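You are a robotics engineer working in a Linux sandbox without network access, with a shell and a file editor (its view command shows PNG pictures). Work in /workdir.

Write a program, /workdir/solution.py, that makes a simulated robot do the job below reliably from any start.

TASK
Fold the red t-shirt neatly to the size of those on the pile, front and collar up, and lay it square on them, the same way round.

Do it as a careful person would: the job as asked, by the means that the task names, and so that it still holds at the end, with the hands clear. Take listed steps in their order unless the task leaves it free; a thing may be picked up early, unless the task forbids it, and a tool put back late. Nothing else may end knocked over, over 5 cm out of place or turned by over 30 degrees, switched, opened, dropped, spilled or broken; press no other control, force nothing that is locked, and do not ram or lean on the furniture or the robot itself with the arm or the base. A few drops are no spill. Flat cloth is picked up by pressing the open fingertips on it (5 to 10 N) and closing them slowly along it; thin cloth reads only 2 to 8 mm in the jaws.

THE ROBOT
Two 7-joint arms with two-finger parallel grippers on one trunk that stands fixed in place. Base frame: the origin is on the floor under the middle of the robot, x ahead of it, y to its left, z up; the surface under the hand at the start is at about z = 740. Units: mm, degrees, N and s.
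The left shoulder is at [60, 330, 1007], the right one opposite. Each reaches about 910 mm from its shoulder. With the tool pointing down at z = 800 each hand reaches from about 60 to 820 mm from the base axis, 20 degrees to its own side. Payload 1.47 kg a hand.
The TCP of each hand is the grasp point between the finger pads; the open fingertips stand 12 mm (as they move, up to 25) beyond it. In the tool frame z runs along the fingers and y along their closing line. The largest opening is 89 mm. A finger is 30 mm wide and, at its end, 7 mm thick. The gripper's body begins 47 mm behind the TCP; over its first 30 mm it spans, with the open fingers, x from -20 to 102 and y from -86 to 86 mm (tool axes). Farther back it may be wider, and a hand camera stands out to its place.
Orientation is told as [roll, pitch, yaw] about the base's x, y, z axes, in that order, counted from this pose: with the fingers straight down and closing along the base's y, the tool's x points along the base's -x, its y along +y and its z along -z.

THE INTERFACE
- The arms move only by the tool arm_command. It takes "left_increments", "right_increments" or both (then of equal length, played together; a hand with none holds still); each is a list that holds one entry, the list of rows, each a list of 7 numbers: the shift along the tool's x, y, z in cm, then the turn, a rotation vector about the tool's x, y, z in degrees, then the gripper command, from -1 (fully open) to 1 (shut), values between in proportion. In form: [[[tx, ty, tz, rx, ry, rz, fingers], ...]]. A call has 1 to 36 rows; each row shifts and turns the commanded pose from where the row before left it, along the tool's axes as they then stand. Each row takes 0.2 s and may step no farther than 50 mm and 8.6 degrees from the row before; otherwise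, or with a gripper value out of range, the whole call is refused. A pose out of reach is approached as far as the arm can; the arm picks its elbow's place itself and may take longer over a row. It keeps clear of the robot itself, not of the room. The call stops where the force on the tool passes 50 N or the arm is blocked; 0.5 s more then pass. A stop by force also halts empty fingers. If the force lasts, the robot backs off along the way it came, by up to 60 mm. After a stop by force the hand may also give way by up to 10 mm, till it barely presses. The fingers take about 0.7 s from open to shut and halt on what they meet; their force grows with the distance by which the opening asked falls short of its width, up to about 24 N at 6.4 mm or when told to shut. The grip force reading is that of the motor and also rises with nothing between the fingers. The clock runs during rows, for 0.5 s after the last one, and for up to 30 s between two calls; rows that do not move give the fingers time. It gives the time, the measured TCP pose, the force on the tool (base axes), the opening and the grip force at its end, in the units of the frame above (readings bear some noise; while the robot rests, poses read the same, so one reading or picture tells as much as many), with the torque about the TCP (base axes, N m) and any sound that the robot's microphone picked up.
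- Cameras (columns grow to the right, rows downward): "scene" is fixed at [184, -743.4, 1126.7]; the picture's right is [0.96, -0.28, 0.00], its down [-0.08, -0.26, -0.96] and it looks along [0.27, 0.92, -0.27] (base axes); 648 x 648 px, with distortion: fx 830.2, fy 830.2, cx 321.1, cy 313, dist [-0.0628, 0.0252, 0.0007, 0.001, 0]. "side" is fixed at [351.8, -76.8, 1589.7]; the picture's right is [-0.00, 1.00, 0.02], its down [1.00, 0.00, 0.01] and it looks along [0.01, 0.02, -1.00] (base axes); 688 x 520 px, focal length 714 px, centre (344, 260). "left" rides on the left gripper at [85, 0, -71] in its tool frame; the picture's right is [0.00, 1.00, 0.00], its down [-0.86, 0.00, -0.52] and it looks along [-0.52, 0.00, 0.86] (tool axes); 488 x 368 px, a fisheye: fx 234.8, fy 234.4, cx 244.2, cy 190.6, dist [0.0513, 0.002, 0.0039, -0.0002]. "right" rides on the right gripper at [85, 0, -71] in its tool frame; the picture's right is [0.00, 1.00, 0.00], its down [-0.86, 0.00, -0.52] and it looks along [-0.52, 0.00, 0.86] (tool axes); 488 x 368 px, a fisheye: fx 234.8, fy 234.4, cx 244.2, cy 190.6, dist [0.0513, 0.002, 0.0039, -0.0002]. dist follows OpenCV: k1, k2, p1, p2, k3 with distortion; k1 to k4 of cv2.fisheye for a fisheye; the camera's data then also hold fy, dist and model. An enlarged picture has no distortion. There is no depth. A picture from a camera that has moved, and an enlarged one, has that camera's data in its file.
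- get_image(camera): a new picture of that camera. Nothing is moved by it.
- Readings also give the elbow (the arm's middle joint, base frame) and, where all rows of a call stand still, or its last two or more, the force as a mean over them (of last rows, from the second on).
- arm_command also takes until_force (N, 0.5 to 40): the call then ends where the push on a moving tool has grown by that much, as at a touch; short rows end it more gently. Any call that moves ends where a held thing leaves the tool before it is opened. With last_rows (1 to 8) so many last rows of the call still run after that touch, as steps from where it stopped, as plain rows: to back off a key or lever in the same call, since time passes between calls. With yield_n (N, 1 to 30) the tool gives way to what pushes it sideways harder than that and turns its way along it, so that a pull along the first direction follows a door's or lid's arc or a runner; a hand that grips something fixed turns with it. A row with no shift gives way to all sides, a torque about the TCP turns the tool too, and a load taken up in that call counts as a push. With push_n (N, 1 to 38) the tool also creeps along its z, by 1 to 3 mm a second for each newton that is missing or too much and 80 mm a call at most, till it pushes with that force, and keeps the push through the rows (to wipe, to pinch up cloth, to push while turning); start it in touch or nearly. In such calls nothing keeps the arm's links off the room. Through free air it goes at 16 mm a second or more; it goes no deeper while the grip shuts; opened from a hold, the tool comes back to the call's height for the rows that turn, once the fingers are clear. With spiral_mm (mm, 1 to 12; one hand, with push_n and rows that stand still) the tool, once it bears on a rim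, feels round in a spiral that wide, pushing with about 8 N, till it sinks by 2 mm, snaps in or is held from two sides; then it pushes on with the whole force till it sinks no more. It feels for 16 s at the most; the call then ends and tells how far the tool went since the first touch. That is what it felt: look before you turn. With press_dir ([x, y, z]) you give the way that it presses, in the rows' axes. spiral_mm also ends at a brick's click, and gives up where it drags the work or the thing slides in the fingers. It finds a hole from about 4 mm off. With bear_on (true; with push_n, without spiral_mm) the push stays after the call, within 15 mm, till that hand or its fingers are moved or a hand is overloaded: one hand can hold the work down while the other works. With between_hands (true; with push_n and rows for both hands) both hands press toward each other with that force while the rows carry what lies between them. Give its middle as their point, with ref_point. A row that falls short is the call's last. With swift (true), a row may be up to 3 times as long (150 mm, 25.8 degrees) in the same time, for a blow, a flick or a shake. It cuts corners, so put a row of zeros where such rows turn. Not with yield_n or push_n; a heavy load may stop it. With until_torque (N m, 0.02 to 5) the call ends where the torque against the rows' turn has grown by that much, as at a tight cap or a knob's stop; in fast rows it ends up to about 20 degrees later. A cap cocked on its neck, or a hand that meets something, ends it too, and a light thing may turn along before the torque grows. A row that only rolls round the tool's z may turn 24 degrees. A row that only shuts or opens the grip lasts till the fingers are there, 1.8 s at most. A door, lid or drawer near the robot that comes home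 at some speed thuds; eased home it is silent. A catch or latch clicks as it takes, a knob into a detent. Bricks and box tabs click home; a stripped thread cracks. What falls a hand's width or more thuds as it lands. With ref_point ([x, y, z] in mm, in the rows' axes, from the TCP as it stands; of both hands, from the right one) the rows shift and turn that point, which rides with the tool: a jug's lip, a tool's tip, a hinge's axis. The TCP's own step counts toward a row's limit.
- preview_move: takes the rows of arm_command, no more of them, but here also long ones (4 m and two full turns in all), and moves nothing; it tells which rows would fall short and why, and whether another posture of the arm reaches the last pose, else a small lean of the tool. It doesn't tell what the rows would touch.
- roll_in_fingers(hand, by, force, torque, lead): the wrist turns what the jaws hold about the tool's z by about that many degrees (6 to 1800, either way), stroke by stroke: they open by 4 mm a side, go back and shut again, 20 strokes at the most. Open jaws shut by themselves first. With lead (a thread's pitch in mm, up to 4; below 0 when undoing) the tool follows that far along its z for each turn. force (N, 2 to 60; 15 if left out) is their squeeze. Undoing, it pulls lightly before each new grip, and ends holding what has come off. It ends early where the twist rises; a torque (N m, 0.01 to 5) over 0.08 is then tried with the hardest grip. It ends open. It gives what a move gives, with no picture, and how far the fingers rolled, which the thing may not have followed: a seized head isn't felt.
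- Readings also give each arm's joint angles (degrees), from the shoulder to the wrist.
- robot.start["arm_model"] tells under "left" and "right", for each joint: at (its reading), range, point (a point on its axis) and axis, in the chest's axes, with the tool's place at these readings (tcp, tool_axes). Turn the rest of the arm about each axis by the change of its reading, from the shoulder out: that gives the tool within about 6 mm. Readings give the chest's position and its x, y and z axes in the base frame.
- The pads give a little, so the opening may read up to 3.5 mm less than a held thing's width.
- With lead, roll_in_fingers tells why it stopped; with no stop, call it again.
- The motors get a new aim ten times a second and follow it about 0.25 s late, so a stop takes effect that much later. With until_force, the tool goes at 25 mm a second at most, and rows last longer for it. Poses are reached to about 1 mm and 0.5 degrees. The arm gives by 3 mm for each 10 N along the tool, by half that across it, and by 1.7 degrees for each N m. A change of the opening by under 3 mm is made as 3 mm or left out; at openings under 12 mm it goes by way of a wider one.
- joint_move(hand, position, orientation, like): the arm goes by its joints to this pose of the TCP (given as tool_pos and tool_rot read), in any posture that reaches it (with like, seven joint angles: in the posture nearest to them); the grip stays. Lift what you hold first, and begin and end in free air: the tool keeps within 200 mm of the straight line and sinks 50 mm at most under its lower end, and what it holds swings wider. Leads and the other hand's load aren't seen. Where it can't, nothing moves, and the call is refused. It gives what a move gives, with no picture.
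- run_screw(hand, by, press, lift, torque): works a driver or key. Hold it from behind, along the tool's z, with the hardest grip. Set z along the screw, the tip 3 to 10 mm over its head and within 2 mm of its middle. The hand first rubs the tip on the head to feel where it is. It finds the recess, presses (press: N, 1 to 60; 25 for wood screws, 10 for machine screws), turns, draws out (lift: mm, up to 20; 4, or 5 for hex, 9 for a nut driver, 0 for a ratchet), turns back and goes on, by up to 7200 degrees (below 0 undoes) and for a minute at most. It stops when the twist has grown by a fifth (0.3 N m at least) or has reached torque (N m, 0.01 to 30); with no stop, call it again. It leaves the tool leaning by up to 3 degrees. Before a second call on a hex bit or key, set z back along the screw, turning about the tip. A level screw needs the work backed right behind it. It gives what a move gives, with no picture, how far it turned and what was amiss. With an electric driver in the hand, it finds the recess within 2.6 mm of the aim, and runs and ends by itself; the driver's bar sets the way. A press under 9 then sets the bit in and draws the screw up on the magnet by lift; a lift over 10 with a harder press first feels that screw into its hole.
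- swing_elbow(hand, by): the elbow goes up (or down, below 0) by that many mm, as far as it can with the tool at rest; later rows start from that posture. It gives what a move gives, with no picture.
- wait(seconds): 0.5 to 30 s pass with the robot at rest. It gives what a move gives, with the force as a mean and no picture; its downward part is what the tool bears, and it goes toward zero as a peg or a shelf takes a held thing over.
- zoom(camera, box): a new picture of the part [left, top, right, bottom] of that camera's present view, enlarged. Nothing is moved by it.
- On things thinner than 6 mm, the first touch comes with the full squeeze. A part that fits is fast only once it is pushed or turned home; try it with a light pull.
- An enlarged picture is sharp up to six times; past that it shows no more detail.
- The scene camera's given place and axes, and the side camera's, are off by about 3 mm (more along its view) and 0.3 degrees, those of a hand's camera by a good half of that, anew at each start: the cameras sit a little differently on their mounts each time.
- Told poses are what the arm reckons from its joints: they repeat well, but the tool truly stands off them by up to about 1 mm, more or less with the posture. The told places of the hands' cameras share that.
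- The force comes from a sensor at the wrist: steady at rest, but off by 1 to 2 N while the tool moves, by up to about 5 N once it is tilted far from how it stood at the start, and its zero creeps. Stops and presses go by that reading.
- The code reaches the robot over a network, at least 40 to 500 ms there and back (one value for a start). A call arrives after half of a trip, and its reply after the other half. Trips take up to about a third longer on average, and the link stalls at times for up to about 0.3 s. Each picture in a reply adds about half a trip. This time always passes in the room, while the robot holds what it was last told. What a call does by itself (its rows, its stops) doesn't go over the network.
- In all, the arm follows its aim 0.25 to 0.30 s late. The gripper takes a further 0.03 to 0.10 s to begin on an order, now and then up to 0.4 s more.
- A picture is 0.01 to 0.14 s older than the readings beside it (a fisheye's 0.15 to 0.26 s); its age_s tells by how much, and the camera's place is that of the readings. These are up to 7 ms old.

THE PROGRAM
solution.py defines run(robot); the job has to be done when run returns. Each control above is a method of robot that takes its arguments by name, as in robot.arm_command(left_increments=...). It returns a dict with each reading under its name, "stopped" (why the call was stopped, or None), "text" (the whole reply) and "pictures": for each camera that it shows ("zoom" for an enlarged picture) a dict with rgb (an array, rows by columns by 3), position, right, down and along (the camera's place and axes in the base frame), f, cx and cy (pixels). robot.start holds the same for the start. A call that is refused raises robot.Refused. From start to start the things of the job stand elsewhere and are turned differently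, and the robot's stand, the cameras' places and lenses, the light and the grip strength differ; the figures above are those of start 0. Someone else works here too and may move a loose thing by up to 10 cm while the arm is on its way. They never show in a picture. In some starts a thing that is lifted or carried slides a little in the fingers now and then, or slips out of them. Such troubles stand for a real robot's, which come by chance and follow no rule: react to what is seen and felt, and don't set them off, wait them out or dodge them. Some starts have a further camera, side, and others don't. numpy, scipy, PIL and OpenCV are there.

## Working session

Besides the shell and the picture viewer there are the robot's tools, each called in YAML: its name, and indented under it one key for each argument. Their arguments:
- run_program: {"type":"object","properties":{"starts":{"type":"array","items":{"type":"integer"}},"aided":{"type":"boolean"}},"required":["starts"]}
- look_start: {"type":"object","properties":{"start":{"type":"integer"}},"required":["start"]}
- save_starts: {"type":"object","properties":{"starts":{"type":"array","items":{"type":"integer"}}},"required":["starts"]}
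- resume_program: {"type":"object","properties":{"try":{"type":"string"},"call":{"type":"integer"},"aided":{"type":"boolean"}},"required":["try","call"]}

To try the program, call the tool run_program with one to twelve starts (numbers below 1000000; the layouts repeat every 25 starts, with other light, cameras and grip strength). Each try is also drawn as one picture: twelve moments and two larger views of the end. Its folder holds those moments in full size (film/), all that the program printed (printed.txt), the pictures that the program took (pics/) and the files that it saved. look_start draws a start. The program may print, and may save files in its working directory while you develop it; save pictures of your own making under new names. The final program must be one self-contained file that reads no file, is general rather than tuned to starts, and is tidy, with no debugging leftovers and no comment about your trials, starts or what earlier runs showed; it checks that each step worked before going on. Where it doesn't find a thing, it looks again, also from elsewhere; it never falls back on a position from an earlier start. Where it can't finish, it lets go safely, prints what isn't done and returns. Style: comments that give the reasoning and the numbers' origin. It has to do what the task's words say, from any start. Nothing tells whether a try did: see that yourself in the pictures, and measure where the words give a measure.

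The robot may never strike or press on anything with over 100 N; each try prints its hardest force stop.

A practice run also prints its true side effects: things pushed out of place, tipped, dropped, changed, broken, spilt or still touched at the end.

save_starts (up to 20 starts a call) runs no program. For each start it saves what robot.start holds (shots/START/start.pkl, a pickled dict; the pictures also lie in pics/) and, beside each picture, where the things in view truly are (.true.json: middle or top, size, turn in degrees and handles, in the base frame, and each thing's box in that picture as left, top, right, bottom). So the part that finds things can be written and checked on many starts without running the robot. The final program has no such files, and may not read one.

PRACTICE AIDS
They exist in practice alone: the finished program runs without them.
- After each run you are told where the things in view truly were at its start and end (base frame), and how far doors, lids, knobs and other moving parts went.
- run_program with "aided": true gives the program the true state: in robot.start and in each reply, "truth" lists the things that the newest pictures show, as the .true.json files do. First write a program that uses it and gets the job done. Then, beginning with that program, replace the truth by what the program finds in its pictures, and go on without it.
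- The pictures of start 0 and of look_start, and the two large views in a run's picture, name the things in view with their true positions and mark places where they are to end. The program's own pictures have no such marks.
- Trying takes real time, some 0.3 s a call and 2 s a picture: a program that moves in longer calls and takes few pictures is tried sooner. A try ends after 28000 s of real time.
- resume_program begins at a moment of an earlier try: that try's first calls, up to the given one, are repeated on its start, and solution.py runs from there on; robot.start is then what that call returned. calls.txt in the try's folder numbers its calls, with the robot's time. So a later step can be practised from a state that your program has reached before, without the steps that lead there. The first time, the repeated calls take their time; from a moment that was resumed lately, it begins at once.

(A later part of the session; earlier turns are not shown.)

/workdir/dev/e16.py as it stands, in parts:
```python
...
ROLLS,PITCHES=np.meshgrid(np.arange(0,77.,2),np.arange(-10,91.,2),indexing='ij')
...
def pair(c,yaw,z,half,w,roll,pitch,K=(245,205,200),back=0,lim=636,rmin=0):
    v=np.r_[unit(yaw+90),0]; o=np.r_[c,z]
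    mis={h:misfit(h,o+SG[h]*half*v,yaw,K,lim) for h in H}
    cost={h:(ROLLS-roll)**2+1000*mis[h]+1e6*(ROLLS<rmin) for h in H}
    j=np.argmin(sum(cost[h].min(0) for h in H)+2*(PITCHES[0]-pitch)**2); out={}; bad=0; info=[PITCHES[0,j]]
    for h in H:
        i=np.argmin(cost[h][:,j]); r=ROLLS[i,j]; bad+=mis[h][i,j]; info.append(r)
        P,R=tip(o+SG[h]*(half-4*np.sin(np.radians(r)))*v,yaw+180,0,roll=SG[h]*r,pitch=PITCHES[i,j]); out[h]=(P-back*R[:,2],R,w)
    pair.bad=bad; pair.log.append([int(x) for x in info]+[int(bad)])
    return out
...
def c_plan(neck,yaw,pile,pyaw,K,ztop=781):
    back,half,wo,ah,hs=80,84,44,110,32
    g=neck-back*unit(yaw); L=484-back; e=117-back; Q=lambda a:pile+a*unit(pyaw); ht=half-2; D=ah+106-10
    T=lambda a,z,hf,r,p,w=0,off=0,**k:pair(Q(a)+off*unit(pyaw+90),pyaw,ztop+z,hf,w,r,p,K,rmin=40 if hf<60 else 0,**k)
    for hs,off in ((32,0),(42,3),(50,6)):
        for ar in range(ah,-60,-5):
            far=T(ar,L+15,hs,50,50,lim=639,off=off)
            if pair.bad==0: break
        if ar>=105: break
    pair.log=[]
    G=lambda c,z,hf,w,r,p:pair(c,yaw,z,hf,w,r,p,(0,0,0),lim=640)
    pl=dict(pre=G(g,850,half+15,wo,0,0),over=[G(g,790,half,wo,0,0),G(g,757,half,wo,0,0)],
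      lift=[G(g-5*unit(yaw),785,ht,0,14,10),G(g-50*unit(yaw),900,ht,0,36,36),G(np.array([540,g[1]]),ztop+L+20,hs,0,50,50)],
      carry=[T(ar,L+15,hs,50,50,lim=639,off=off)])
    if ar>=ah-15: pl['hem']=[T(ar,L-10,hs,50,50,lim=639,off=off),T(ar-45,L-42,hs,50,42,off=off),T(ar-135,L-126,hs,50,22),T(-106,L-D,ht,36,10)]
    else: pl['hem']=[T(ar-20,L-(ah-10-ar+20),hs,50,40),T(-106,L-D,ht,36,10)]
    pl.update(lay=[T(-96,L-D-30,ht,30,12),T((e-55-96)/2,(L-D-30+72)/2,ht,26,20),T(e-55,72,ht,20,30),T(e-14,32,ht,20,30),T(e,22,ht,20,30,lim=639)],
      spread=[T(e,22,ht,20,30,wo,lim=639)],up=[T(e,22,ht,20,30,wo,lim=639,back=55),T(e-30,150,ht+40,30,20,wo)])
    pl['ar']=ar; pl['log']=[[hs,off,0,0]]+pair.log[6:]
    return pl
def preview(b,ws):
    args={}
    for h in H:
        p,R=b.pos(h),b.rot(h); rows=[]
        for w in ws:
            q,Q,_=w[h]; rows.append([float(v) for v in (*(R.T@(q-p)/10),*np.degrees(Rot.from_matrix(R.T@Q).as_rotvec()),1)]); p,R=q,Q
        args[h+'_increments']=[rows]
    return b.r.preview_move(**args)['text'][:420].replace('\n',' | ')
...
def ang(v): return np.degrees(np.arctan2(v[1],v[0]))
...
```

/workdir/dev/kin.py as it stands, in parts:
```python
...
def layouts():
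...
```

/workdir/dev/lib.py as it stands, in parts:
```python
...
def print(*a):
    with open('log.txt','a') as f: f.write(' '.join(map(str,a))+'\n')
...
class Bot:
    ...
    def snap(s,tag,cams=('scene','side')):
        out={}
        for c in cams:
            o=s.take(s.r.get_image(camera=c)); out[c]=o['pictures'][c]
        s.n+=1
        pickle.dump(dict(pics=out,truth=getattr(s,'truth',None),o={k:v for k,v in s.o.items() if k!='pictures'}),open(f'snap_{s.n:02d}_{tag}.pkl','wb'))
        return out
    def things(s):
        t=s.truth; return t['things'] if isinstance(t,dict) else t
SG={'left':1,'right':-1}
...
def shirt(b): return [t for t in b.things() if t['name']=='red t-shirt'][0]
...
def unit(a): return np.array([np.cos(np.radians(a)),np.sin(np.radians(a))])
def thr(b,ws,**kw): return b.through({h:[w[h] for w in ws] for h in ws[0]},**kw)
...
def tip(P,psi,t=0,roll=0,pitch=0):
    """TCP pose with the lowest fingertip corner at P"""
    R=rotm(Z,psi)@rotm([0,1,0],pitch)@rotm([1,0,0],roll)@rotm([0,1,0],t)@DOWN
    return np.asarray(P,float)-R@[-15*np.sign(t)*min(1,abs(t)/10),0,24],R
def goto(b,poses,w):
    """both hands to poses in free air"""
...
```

View /workdir/tmp/o.png

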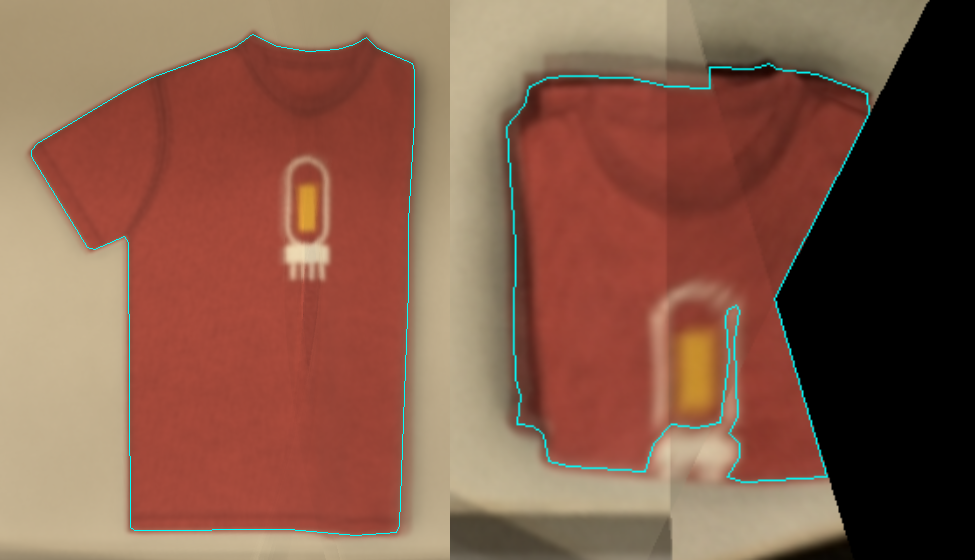

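```bash
cd /workdir; python - <<'E'
import sys; sys.path.insert(0,'dev'); import kin
P=[(*p[0]['centre'][:2],p[0]['yaw']+90) for s,p in kin.layouts()]
s=open('dev/e16.py').read()
s=s[:s.index('KS=[')].replace("+2*(PITCHES[0]-pitch)**2","+PW[0]*(PITCHES[0]-pitch)**2").replace("110,32","124,32").replace("e=117-back","e=120-back").replace("T(e-55,72,ht,20,30),T(e-14,32,ht,20,30),T(e,22,ht,20,30,lim=639)]","T(e-50,90,ht,20,36),T(e-8,56,ht,20,36),T(e,22,ht,20,36,lim=639)]").replace("if ar>=105","if ar>=ah-10").replace("-106","-100").replace("ah+106","ah+100").replace("-96","-90")
s+=f"PILES={P}\n"+'''PW=[2]
def cam_pose(C,psi,pitch=0):
    P,R=tip([0,0,0],psi,0,pitch=pitch); return np.asarray(C,float)-R@[85,0,-71],R
def run(robot):
    b=Bot(robot); rng=np.random.default_rng(int(abs(robot.start['pictures']['scene']['position']).sum()*10))
    oc=np.array(shirt(b)['own_corners'])[:,:2]; hem=(oc[0]+oc[1])/2; yaw=ang(oc[0]-oc[1])-90
    pl=max([t for t in b.things() if t['name']!='red t-shirt'],key=lambda t:t['centre'][2]); pile=np.array(pl['centre'][:2]); pyaw=pl['yaw']+90
    print('VARIANT {}'); print('PILE',pile[0],pile[1],pyaw)
    goto(b,{h:cam_pose([470,SG[h]*92,1170],SG[h]*90) for h in H},40); b.snap('survey',('left','right'))
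    goto(b,{'right':cam_pose([450,-330,1170],-90)},40); b.snap('far',('right',))
    goto(b,{'right':cam_pose([*(pile-15*unit(pyaw)),1160],pyaw+180,20)},40); b.snap('pile',('right',))
    neck=np.array([(hem+484*unit(yaw))[0],30]); p=c_plan(neck,yaw,pile,pyaw,(245,205,200))
    goto(b,{h:p['pre'][h][:2] for h in H},40)
    thr(b,[{h:(*w[h][:2],0) for h in H} for w in p['lift'][1:]],step=25,hold=1,tag='lift')
    for i in (1,8,11,15,17,19,20,21,22,12,2,0,10,13):
        x,y,a=PILES[i]
        for pw in (2,8):
            PW[0]=pw
            for K in ((225,205,200),(245,205,200),(265,215,215),(290,225,215)):
                p=c_plan(neck,yaw,np.array([x,y]),a,K); t=preview(b,p['carry']+p['hem']+p['lay']); print('PREVIEW',i,pw,K[0],p['ar'],p['log'][-4][:3],t)
                if t.startswith('every'): break
'''
open('dev/e17.py','w').write(s)
E
cat dev/lib.py dev/e17.py > solution.py; python -c "import solution"
```

```text
(no output)
```

run_program:
  starts: [26,39,42,50,60,70,72,83]
  aided: true

```text
start 26: the program ran to its end; ended at 40 s after 42 calls; force stops 0; side effects: none; picture: runs/019_start26/film.png
truly, at the start (base frame, mm): red t-shirt middle [492.0, 83.0, 742.0], its own corners (two of the hem, then the upper outer ends) [[214.0, 236.0, 742.0], [254.0, -127.0, 743.0], [648.0, -176.0, 743.0], [588.0, 370.0, 743.0]], the middle of its top edge [715.0, 108.0, 742.0], 100% lying open; folded red t-shirt middle [344.0, -378.0, 771.0], turned -90.0 degrees; folded red t-shirt middle [353.0, -374.0, 750.0], turned -93.0 degrees
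truly, at the end (base frame, mm): red t-shirt middle [492.0, 83.0, 742.0], its own corners (two of the hem, then the upper outer ends) [[214.0, 236.0, 742.0], [254.0, -127.0, 743.0], [648.0, -176.0, 743.0], [588.0, 370.0, 743.0]], the middle of its top edge [715.0, 108.0, 742.0], 100% lying open

start 39: the program ran to its end; ended at 25 s after 39 calls; force stops 0; side effects: none; picture: runs/019_start39/film.png
truly, at the start (base frame, mm): red t-shirt middle [496.0, 172.0, 742.0], its own corners (two of the hem, then the upper outer ends) [[263.0, 387.0, 742.0], [214.0, 26.0, 743.0], [585.0, -117.0, 743.0], [658.0, 427.0, 743.0]], the middle of its top edge [718.0, 142.0, 742.0], 100% lying open; folded red t-shirt middle [544.0, -336.0, 771.0], turned -71.0 degrees; folded red t-shirt middle [553.0, -323.0, 750.0], turned -74.0 degrees
truly, at the end (base frame, mm): red t-shirt middle [496.0, 172.0, 742.0], its own corners (two of the hem, then the upper outer ends) [[263.0, 387.0, 742.0], [214.0, 26.0, 743.0], [585.0, -117.0, 743.0], [658.0, 427.0, 743.0]], the middle of its top edge [718.0, 142.0, 742.0], 100% lying open

start 42: the program ran to its end; ended at 28 s after 43 calls; force stops 0; side effects: none; picture: runs/019_start42/film.png
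truly, at the start (base frame, mm): red t-shirt middle [525.0, 170.0, 742.0], its own corners (two of the hem, then the upper outer ends) [[248.0, 325.0, 742.0], [285.0, -38.0, 743.0], [679.0, -90.0, 743.0], [623.0, 456.0, 743.0]], the middle of its top edge [748.0, 193.0, 742.0], 100% lying open; folded red t-shirt middle [392.0, -316.0, 771.0], turned -63.0 degrees; folded red t-shirt middle [399.0, -308.0, 750.0], turned -66.0 degrees
truly, at the end (base frame, mm): red t-shirt middle [525.0, 170.0, 742.0], its own corners (two of the hem, then the upper outer ends) [[248.0, 325.0, 742.0], [285.0, -38.0, 743.0], [679.0, -90.0, 743.0], [623.0, 456.0, 743.0]], the middle of its top edge [748.0, 193.0, 742.0], 100% lying open

start 50: the program ran to its end; ended at 31 s after 42 calls; force stops 0; side effects: none; picture: runs/019_start50/film.png
truly, at the start (base frame, mm): red t-shirt middle [487.0, -90.0, 742.0], its own corners (two of the hem, then the upper outer ends) [[227.0, 92.0, 742.0], [227.0, -272.0, 743.0], [614.0, -364.0, 743.0], [614.0, 185.0, 743.0]], the middle of its top edge [711.0, -90.0, 742.0], 100% lying open; folded red t-shirt middle [465.0, -513.0, 771.0], turned -97.0 degrees; folded red t-shirt middle [474.0, -516.0, 750.0], turned -100.0 degrees
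truly, at the end (base frame, mm): red t-shirt middle [487.0, -90.0, 742.0], its own corners (two of the hem, then the upper outer ends) [[227.0, 92.0, 742.0], [227.0, -272.0, 743.0], [614.0, -364.0, 743.0], [614.0, 185.0, 743.0]], the middle of its top edge [711.0, -90.0, 742.0], 100% lying open

start 60: the program ran to its end; ended at 46 s after 42 calls; force stops 0; side effects: none; picture: runs/019_start60/film.png
truly, at the start (base frame, mm): red t-shirt middle [498.0, 42.0, 742.0], its own corners (two of the hem, then the upper outer ends) [[245.0, 233.0, 742.0], [232.0, -132.0, 743.0], [616.0, -237.0, 743.0], [634.0, 312.0, 743.0]], the middle of its top edge [722.0, 34.0, 742.0], 100% lying open; folded red t-shirt middle [546.0, -434.0, 771.0], turned -105.0 degrees; folded red t-shirt middle [555.0, -436.0, 750.0], turned -107.0 degrees
truly, at the end (base frame, mm): red t-shirt middle [498.0, 42.0, 742.0], its own corners (two of the hem, then the upper outer ends) [[245.0, 233.0, 742.0], [232.0, -132.0, 743.0], [616.0, -237.0, 743.0], [634.0, 312.0, 743.0]], the middle of its top edge [722.0, 34.0, 742.0], 100% lying open

start 70: the program ran to its end; ended at 29 s after 39 calls; force stops 0; side effects: none; picture: runs/019_start70/film.png
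truly, at the start (base frame, mm): red t-shirt middle [497.0, 132.0, 742.0], its own corners (two of the hem, then the upper outer ends) [[239.0, 317.0, 742.0], [236.0, -48.0, 743.0], [621.0, -143.0, 743.0], [626.0, 405.0, 743.0]], the middle of its top edge [721.0, 130.0, 742.0], 100% lying open; folded red t-shirt middle [375.0, -321.0, 771.0], turned -106.0 degrees; folded red t-shirt middle [385.0, -321.0, 750.0], turned -109.0 degrees
truly, at the end (base frame, mm): red t-shirt middle [497.0, 132.0, 742.0], its own corners (two of the hem, then the upper outer ends) [[239.0, 317.0, 742.0], [236.0, -48.0, 743.0], [621.0, -143.0, 743.0], [626.0, 405.0, 743.0]], the middle of its top edge [721.0, 130.0, 742.0], 100% lying open

start 72: the program ran to its end; ended at 27 s after 42 calls; force stops 0; side effects: none; picture: runs/019_start72/film.png
truly, at the start (base frame, mm): red t-shirt middle [470.0, -11.0, 742.0], its own corners (two of the hem, then the upper outer ends) [[212.0, 174.0, 742.0], [209.0, -191.0, 743.0], [595.0, -286.0, 743.0], [599.0, 262.0, 743.0]], the middle of its top edge [694.0, -13.0, 742.0], 100% lying open; folded red t-shirt middle [361.0, -476.0, 771.0], turned -94.0 degrees; folded red t-shirt middle [371.0, -477.0, 750.0], turned -97.0 degrees
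truly, at the end (base frame, mm): red t-shirt middle [470.0, -11.0, 742.0], its own corners (two of the hem, then the upper outer ends) [[212.0, 174.0, 742.0], [209.0, -191.0, 743.0], [595.0, -286.0, 743.0], [599.0, 262.0, 743.0]], the middle of its top edge [694.0, -13.0, 742.0], 100% lying open

start 83: the program ran to its end; ended at 26 s after 42 calls; force stops 0; side effects: none; picture: runs/019_start83/film.png
truly, at the start (base frame, mm): red t-shirt middle [529.0, 61.0, 742.0], its own corners (two of the hem, then the upper outer ends) [[251.0, 214.0, 742.0], [291.0, -149.0, 743.0], [685.0, -198.0, 743.0], [625.0, 348.0, 742.0]], the middle of its top edge [752.0, 86.0, 742.0], 100% lying open; folded red t-shirt middle [372.0, -420.0, 771.0], turned -81.0 degrees; folded red t-shirt middle [384.0, -409.0, 750.0], turned -84.0 degrees
truly, at the end (base frame, mm): red t-shirt middle [529.0, 61.0, 742.0], its own corners (two of the hem, then the upper outer ends) [[251.0, 214.0, 742.0], [291.0, -149.0, 743.0], [685.0, -198.0, 743.0], [625.0, 348.0, 742.0]], the middle of its top edge [752.0, 86.0, 742.0], 100% lying open
```

```bash
cd /workdir && ls && ls dev tmp runs | head -150 && cat dev/lib.py
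```

```text
dev
pics
runs
shots
solution.py
start0
tmp
dev:
e1.py
e10.py
e11.py
e12.py
e13.py
e14.py
e15.py
e16.py
e17.py
e2.py
e3.py
e4.py
e5.py
e6.py
e7.py
e8.py
e9.py
kin.py
lib.py

runs:
003_start2
004_start2
005_start2
006_start2
007_start2
008_start2
009_start2
009_start7
010_start10
010_start15
010_start16
010_start2
010_start21
010_start22
010_start6
010_start8
010_start9
011_start0
011_start14
011_start16
011_start2
011_start21
011_start22
011_start6
011_start7
011_start8
011_start9
012_start0
012_start14
012_start16
012_start2
012_start21
012_start22
012_start6
012_start7
012_start8
012_start9
013_start14
013_start16
013_start2
013_start3
013_start4
013_start5
013_start6
013_start7
013_start8
013_start9
014_start14
014_start15
014_start16
014_start2
014_start23
014_start3
014_start4
014_start5
014_start6
014_start7
014_start8
014_start9
015_start14
015_start15
015_start16
015_start2
015_start23
015_start3
015_start4
015_start5
015_start6
015_start7
015_start8
015_start9
016_start0
016_start1
016_start10
016_start11
016_start13
016_start17
016_start20
016_start21
016_start22
016_start24
016_start6
016_start8
017_start0
017_start1
017_start10
017_start11
017_start13
017_start17
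017_start20
017_start21
017_start22
017_start24
017_start6
017_start8
018_start0
018_start1
018_start10
018_start11
018_start13
018_start15
018_start20
018_start22
018_start25
018_start35
018_start38
018_start8
019_start26
019_start39
019_start42
019_start50
019_start60
019_start70
019_start72
019_start83

tmp:
fin.py
finc.py
g.py
geo.py
hm.py
k1.py
k2.py
k3.py
k4.py
k5.py
lay.py
import time, pickle
import numpy as np, cv2
from scipy.spatial.transform import Rotation as Rot, Slerp
DOWN=np.diag([-1.,1.,-1.])
H=('left','right')
LOG=[]
def print(*a):
    with open('log.txt','a') as f: f.write(' '.join(map(str,a))+'\n')
MODEL={'left': {'at': [28.81, 1.71, 5.37, 111.57, -0.25, 66.83, -145.79], 'range': [[-175.0, 175.0], [-116.0, 118.0], [-175.0, 175.0], [-3.0, 181.0], [-175.0, 175.0], [-95.0, 178.0], [-175.0, 175.0]], 'point': [[60.0, 330.0, 0.0], [60.0, 330.0, 0.0], [67.6, 325.8, 292.9], [111.1, 296.3, 291.3], [396.6, 102.2, 227.2], [396.6, 102.2, 227.2], [459.3, 59.6, 130.1]], 'axis': [[0.0, 0.0, -1.0], [0.482, 0.8762, 0.0], [-0.0261, 0.0143, -0.9996], [0.5618, 0.8272, -0.0028], [-0.7593, 0.5171, 0.3951], [0.5633, 0.8263, 0.0013], [0.0007, -0.002, 1.0]], 'slides': [False, False, False, False, False, False, False], 'tcp': [459.2, 59.9, -19.7], 'tool_axes': [[-1.0, 0.0013, 0.0007], [0.0013, 1.0, 0.002], [-0.0007, 0.002, -1.0]]}, 'right': {'at': [65.81, -36.8, -49.12, 127.95, -27.45, 79.41, -151.56], 'range': [[-175.0, 175.0], [-116.0, 118.0], [-175.0, 175.0], [-3.0, 181.0], [-175.0, 175.0], [-95.0, 178.0], [-175.0, 175.0]], 'point': [[60.0, -330.0, 0.0], [60.0, -330.0, 0.0], [-11.9, -490.1, 234.6], [35.6, -481.3, 255.2], [359.6, -346.1, 260.0], [359.6, -346.1, 260.0], [426.5, -309.9, 163.1]], 'axis': [[0.0, 0.0, 1.0], [-0.9122, 0.4098, 0.0], [-0.2455, -0.5464, 0.8007], [-0.349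, 0.8204, 0.4529], [0.8641, 0.4687, -0.1833], [-0.4769, 0.879, -0.0003], [0.0005, 0.0, -1.0]], 'slides': [False, False, False, False, False, False, False], 'tcp': [426.6, -309.9, 13.3], 'tool_axes': [[-1.0, -0.0006, -0.0005], [-0.0006, 1.0, 0.0], [0.0005, 0.0, -1.0]]}}
def ori(roll=0,pitch=0,yaw=0): return Rot.from_euler('xyz',[roll,pitch,yaw],degrees=True).as_matrix()@DOWN
def rotm(axis,deg):
    a=np.asarray(axis,float); return Rot.from_rotvec(a/np.linalg.norm(a)*np.radians(deg)).as_matrix()
def grip(w): return float(np.clip(1-2*w/89.,-1,1))
class Bot:
    def __init__(s,robot):
        s.r=robot; s.model=robot.start.get('arm_model',MODEL); s.take(robot.start); s.w={h:(robot.start[h+'_width'] if robot.start[h+'_width']>15 else 0) for h in H}; s.n=0; s.t0=time.time()
    def take(s,o):
        if 'left_tool_pos' in o: s.o=o
        if 'truth' in o: s.truth=o['truth']
        return o
    def pos(s,h): return np.array(s.o[h+'_tool_pos'],float)
    def rot(s,h): return ori(*s.o[h+'_tool_rot'])
    def say(s,tag):
        o=s.o
        print(f"[{tag}] t={o['time_s']} real={time.time()-s.t0:.0f} stop={o['stopped']}")
        for h in H: print('    ',h,o[h+'_tool_pos'],o[h+'_tool_rot'],'F',o[h+'_ft_force'],'w',o[h+'_width'],o[h+'_grip_force'],'q',o[h+'_joint angles'])
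    def play(s,paths,tag='',**kw):
        """paths: hand -> list of (pos,R,width), one per row"""
        n=len(next(iter(paths.values())))
        for a in range(0,n,36):
            args={}
            for h,path in paths.items():
                p,R=(s.pos(h),s.rot(h)) if a==0 else path[a-1][:2]
                rows=[]
                for q,Q,w in path[a:a+36]:
                    rows.append([*(R.T@(q-p)/10),*np.degrees(Rot.from_matrix(R.T@Q).as_rotvec()),grip(w)]); p,R=q,Q; s.w[h]=w
                args[h+'_increments']=[[[float(v) for v in r] for r in rows]]
            o=s.take(s.r.arm_command(**args,**kw))
            if o['stopped']: break
        s.say(tag); return o
    def through(s,ways,step=40,turn=7,tag='',nmin=1,hold=0,**kw):
        """ways: hand -> list of waypoints (pos,R,width); None keeps the value"""
        cur={h:(s.pos(h),s.rot(h),s.w[h]) for h in ways}; paths={h:[] for h in ways}
        for k in range(len(next(iter(ways.values())))):
            nxt={h:tuple(c if v is None else (np.asarray(v,float) if i<2 else v) for i,(c,v) in enumerate(zip(cur[h],ways[h][k]))) for h in ways}
            rv={h:Rot.from_matrix(nxt[h][1]@cur[h][1].T).as_rotvec() for h in ways}
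            n=int(np.ceil(max([nmin]+[max(np.linalg.norm(nxt[h][0]-cur[h][0])/step,np.degrees(np.linalg.norm(rv[h]))/turn) for h in ways])))
            for h in ways:
                for i in range(1,n+1):
                    f=i/n
                    paths[h].append((cur[h][0]+(nxt[h][0]-cur[h][0])*f,Rot.from_rotvec(rv[h]*f).as_matrix()@cur[h][1],cur[h][2]+(nxt[h][2]-cur[h][2])*f))
            cur=nxt
        for h in ways: paths[h]+=[paths[h][-1]]*hold
        return s.play(paths,tag,**kw)
    def go(s,left=None,right=None,**kw):
        return s.through({h:[v] for h,v in (('left',left),('right',right)) if v is not None},**kw)
    def snap(s,tag,cams=('scene','side')):
        out={}
        for c in cams:
            o=s.take(s.r.get_image(camera=c)); out[c]=o['pictures'][c]
        s.n+=1
        pickle.dump(dict(pics=out,truth=getattr(s,'truth',None),o={k:v for k,v in s.o.items() if k!='pictures'}),open(f'snap_{s.n:02d}_{tag}.pkl','wb'))
        return out
    def things(s):
        t=s.truth; return t['things'] if isinstance(t,dict) else t
SG={'left':1,'right':-1}
Z=np.array([0,0,1.])
def hold(h,mid,yaw,half,t,p):
    s=SG[h]; R=rotm([0,0,1],yaw)@rotm([0,1,0],-p)@rotm([1,0,0],-s*t)@rotm([0,0,1],90*s)@DOWN
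    c=np.array(mid,float)+rotm([0,0,1],yaw)@[0,s*half,0]
    return c-R@[-15*np.sign(t),0,24],R
def shirt(b): return [t for t in b.things() if t['name']=='red t-shirt'][0]
def tr(b): print('   TRUTH',[{k:t[k] for k in ('corners','own_corners','neck','top_z')} for t in b.things() if t['name']=='red t-shirt'])
def unit(a): return np.array([np.cos(np.radians(a)),np.sin(np.radians(a))])
def thr(b,ws,**kw): return b.through({h:[w[h] for w in ws] for h in ws[0]},**kw)
def close(b,d=None,hands=H,**kw):
    if d is not None: kw['press_dir']=[float(v) for v in d]
    return b.through({h:[(None,None,0)] for h in hands},nmin=4,push_n=7,tag='close',**kw)
def lookpose(b,y=40,x=450):
    b.go(left=([x,y+170,1080],ori(yaw=90),40),right=([x,y-170,1080],ori(yaw=-90),40),hold=2,tag='look')
from scipy.optimize import least_squares
def fk(m,q):
    R=np.eye(3); t=np.zeros(3)
    for a,p,q0,qi in zip(m['axis'],m['point'],m['at'],q):
        r=rotm(a,qi-q0); p=np.array(p); t=t+R@(p-r@p); R=R@r
    return R@np.array(m['tcp'])+t+[0,0,1007],R@np.array(m['tool_axes']).T
def ik(m,P,Q):
    lo,hi=np.array(m['range']).T; d=P[:2]-np.array(m['point'][0][:2]); az=np.degrees(np.arctan2(d[1],d[0])); r=np.hypot(*d)
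    q0=np.array([az*m['axis'][0][2],(r-350)*.17,0,np.clip(178-(r-230)*.23,30,170),0,40,0.]); 
    q0[6]=min(np.arange(-170,171,10),key=lambda a:Rot.from_matrix(fk(m,np.r_[q0[:6],a])[1]@Q.T).magnitude())
    def f(q):
        p,R=fk(m,q); return np.r_[p-P,300*Rot.from_matrix(R@Q.T).as_rotvec(),0.02*(q-q0)*[1,.1,1,.1,.3,.1,.1]]
    r=least_squares(f,np.clip(q0,lo+4,hi-4),bounds=(lo+3,hi-3)); return r.x,np.linalg.norm(r.fun[:6])
def rpy(R): return [float(v) for v in Rot.from_matrix(R@DOWN.T).as_euler('xyz',degrees=True)]
def jm(b,h,P,R):
    q,e=ik(b.model[h],np.asarray(P,float),R); print('   jm',h,np.round(P),q.round(),round(e,1))
    try: b.take(b.r.joint_move(hand=h,position=[float(v) for v in P],orientation=rpy(R),like=[float(v) for v in q]))
    except b.r.Refused as ex:
        print('   refused',ex); b.through({h:[(P,R,None)]},hold=2)
def pinch(b,hands=H,settle=4,n=4):
    d=b.rot(hands[0]).T@[0,0,-1.]
    return b.through({h:[(None,None,None)]*settle+[(None,None,b.w[h]*(1-(i+1)/n)) for i in range(n)] for h in hands},push_n=7,press_dir=[float(v) for v in d],tag='pinch')

def tip(P,psi,t=0,roll=0,pitch=0):
    """TCP pose with the lowest fingertip corner at P"""
    R=rotm(Z,psi)@rotm([0,1,0],pitch)@rotm([1,0,0],roll)@rotm([0,1,0],t)@DOWN
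    return np.asarray(P,float)-R@[-15*np.sign(t)*min(1,abs(t)/10),0,24],R
def goto(b,poses,w):
    """both hands to poses in free air"""
    left=list(poses)
    for k in range(3):
        for h in list(left):
            P,R=poses[h]; q,e=ik(b.model[h],P,R)
            try: b.take(b.r.joint_move(hand=h,position=[float(v) for v in P],orientation=rpy(R),like=[float(v) for v in q])); left.remove(h); print('   jm',h,P.round(),q.round(),round(e,1))
            except b.r.Refused as ex: print('   refused',h,P.round(),q.round(),round(e,1),ex)
        if not left: return
        h=left[0]; P,R=tip([430,SG[h]*330,1000],SG[h]*90); q,e=ik(b.model[h],P,R)
        try: b.take(b.r.joint_move(hand=h,position=[float(v) for v in P],orientation=rpy(R),like=[float(v) for v in q]))
        except b.r.Refused as ex: print('   refused park',h,ex)
        left=left[::-1]
    raise RuntimeError('no way')
def check(b,poses,tol=6):
    for h in poses:
        e=np.linalg.norm(b.pos(h)-poses[h][0])
        if e>tol: print('   SHORT',h,round(e,1),[l[l.index('row')-60:][:200] for l in b.o['text'].split('\n') if 'row ' in l])
        if e>25: raise RuntimeError('short')
def look(b,tag,y=0,x=470):
    goto(b,{h:tip([x,y+SG[h]*190,1040],SG[h]*90) for h in H},40)
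    b.snap(tag,('left','right')); tr(b)
```

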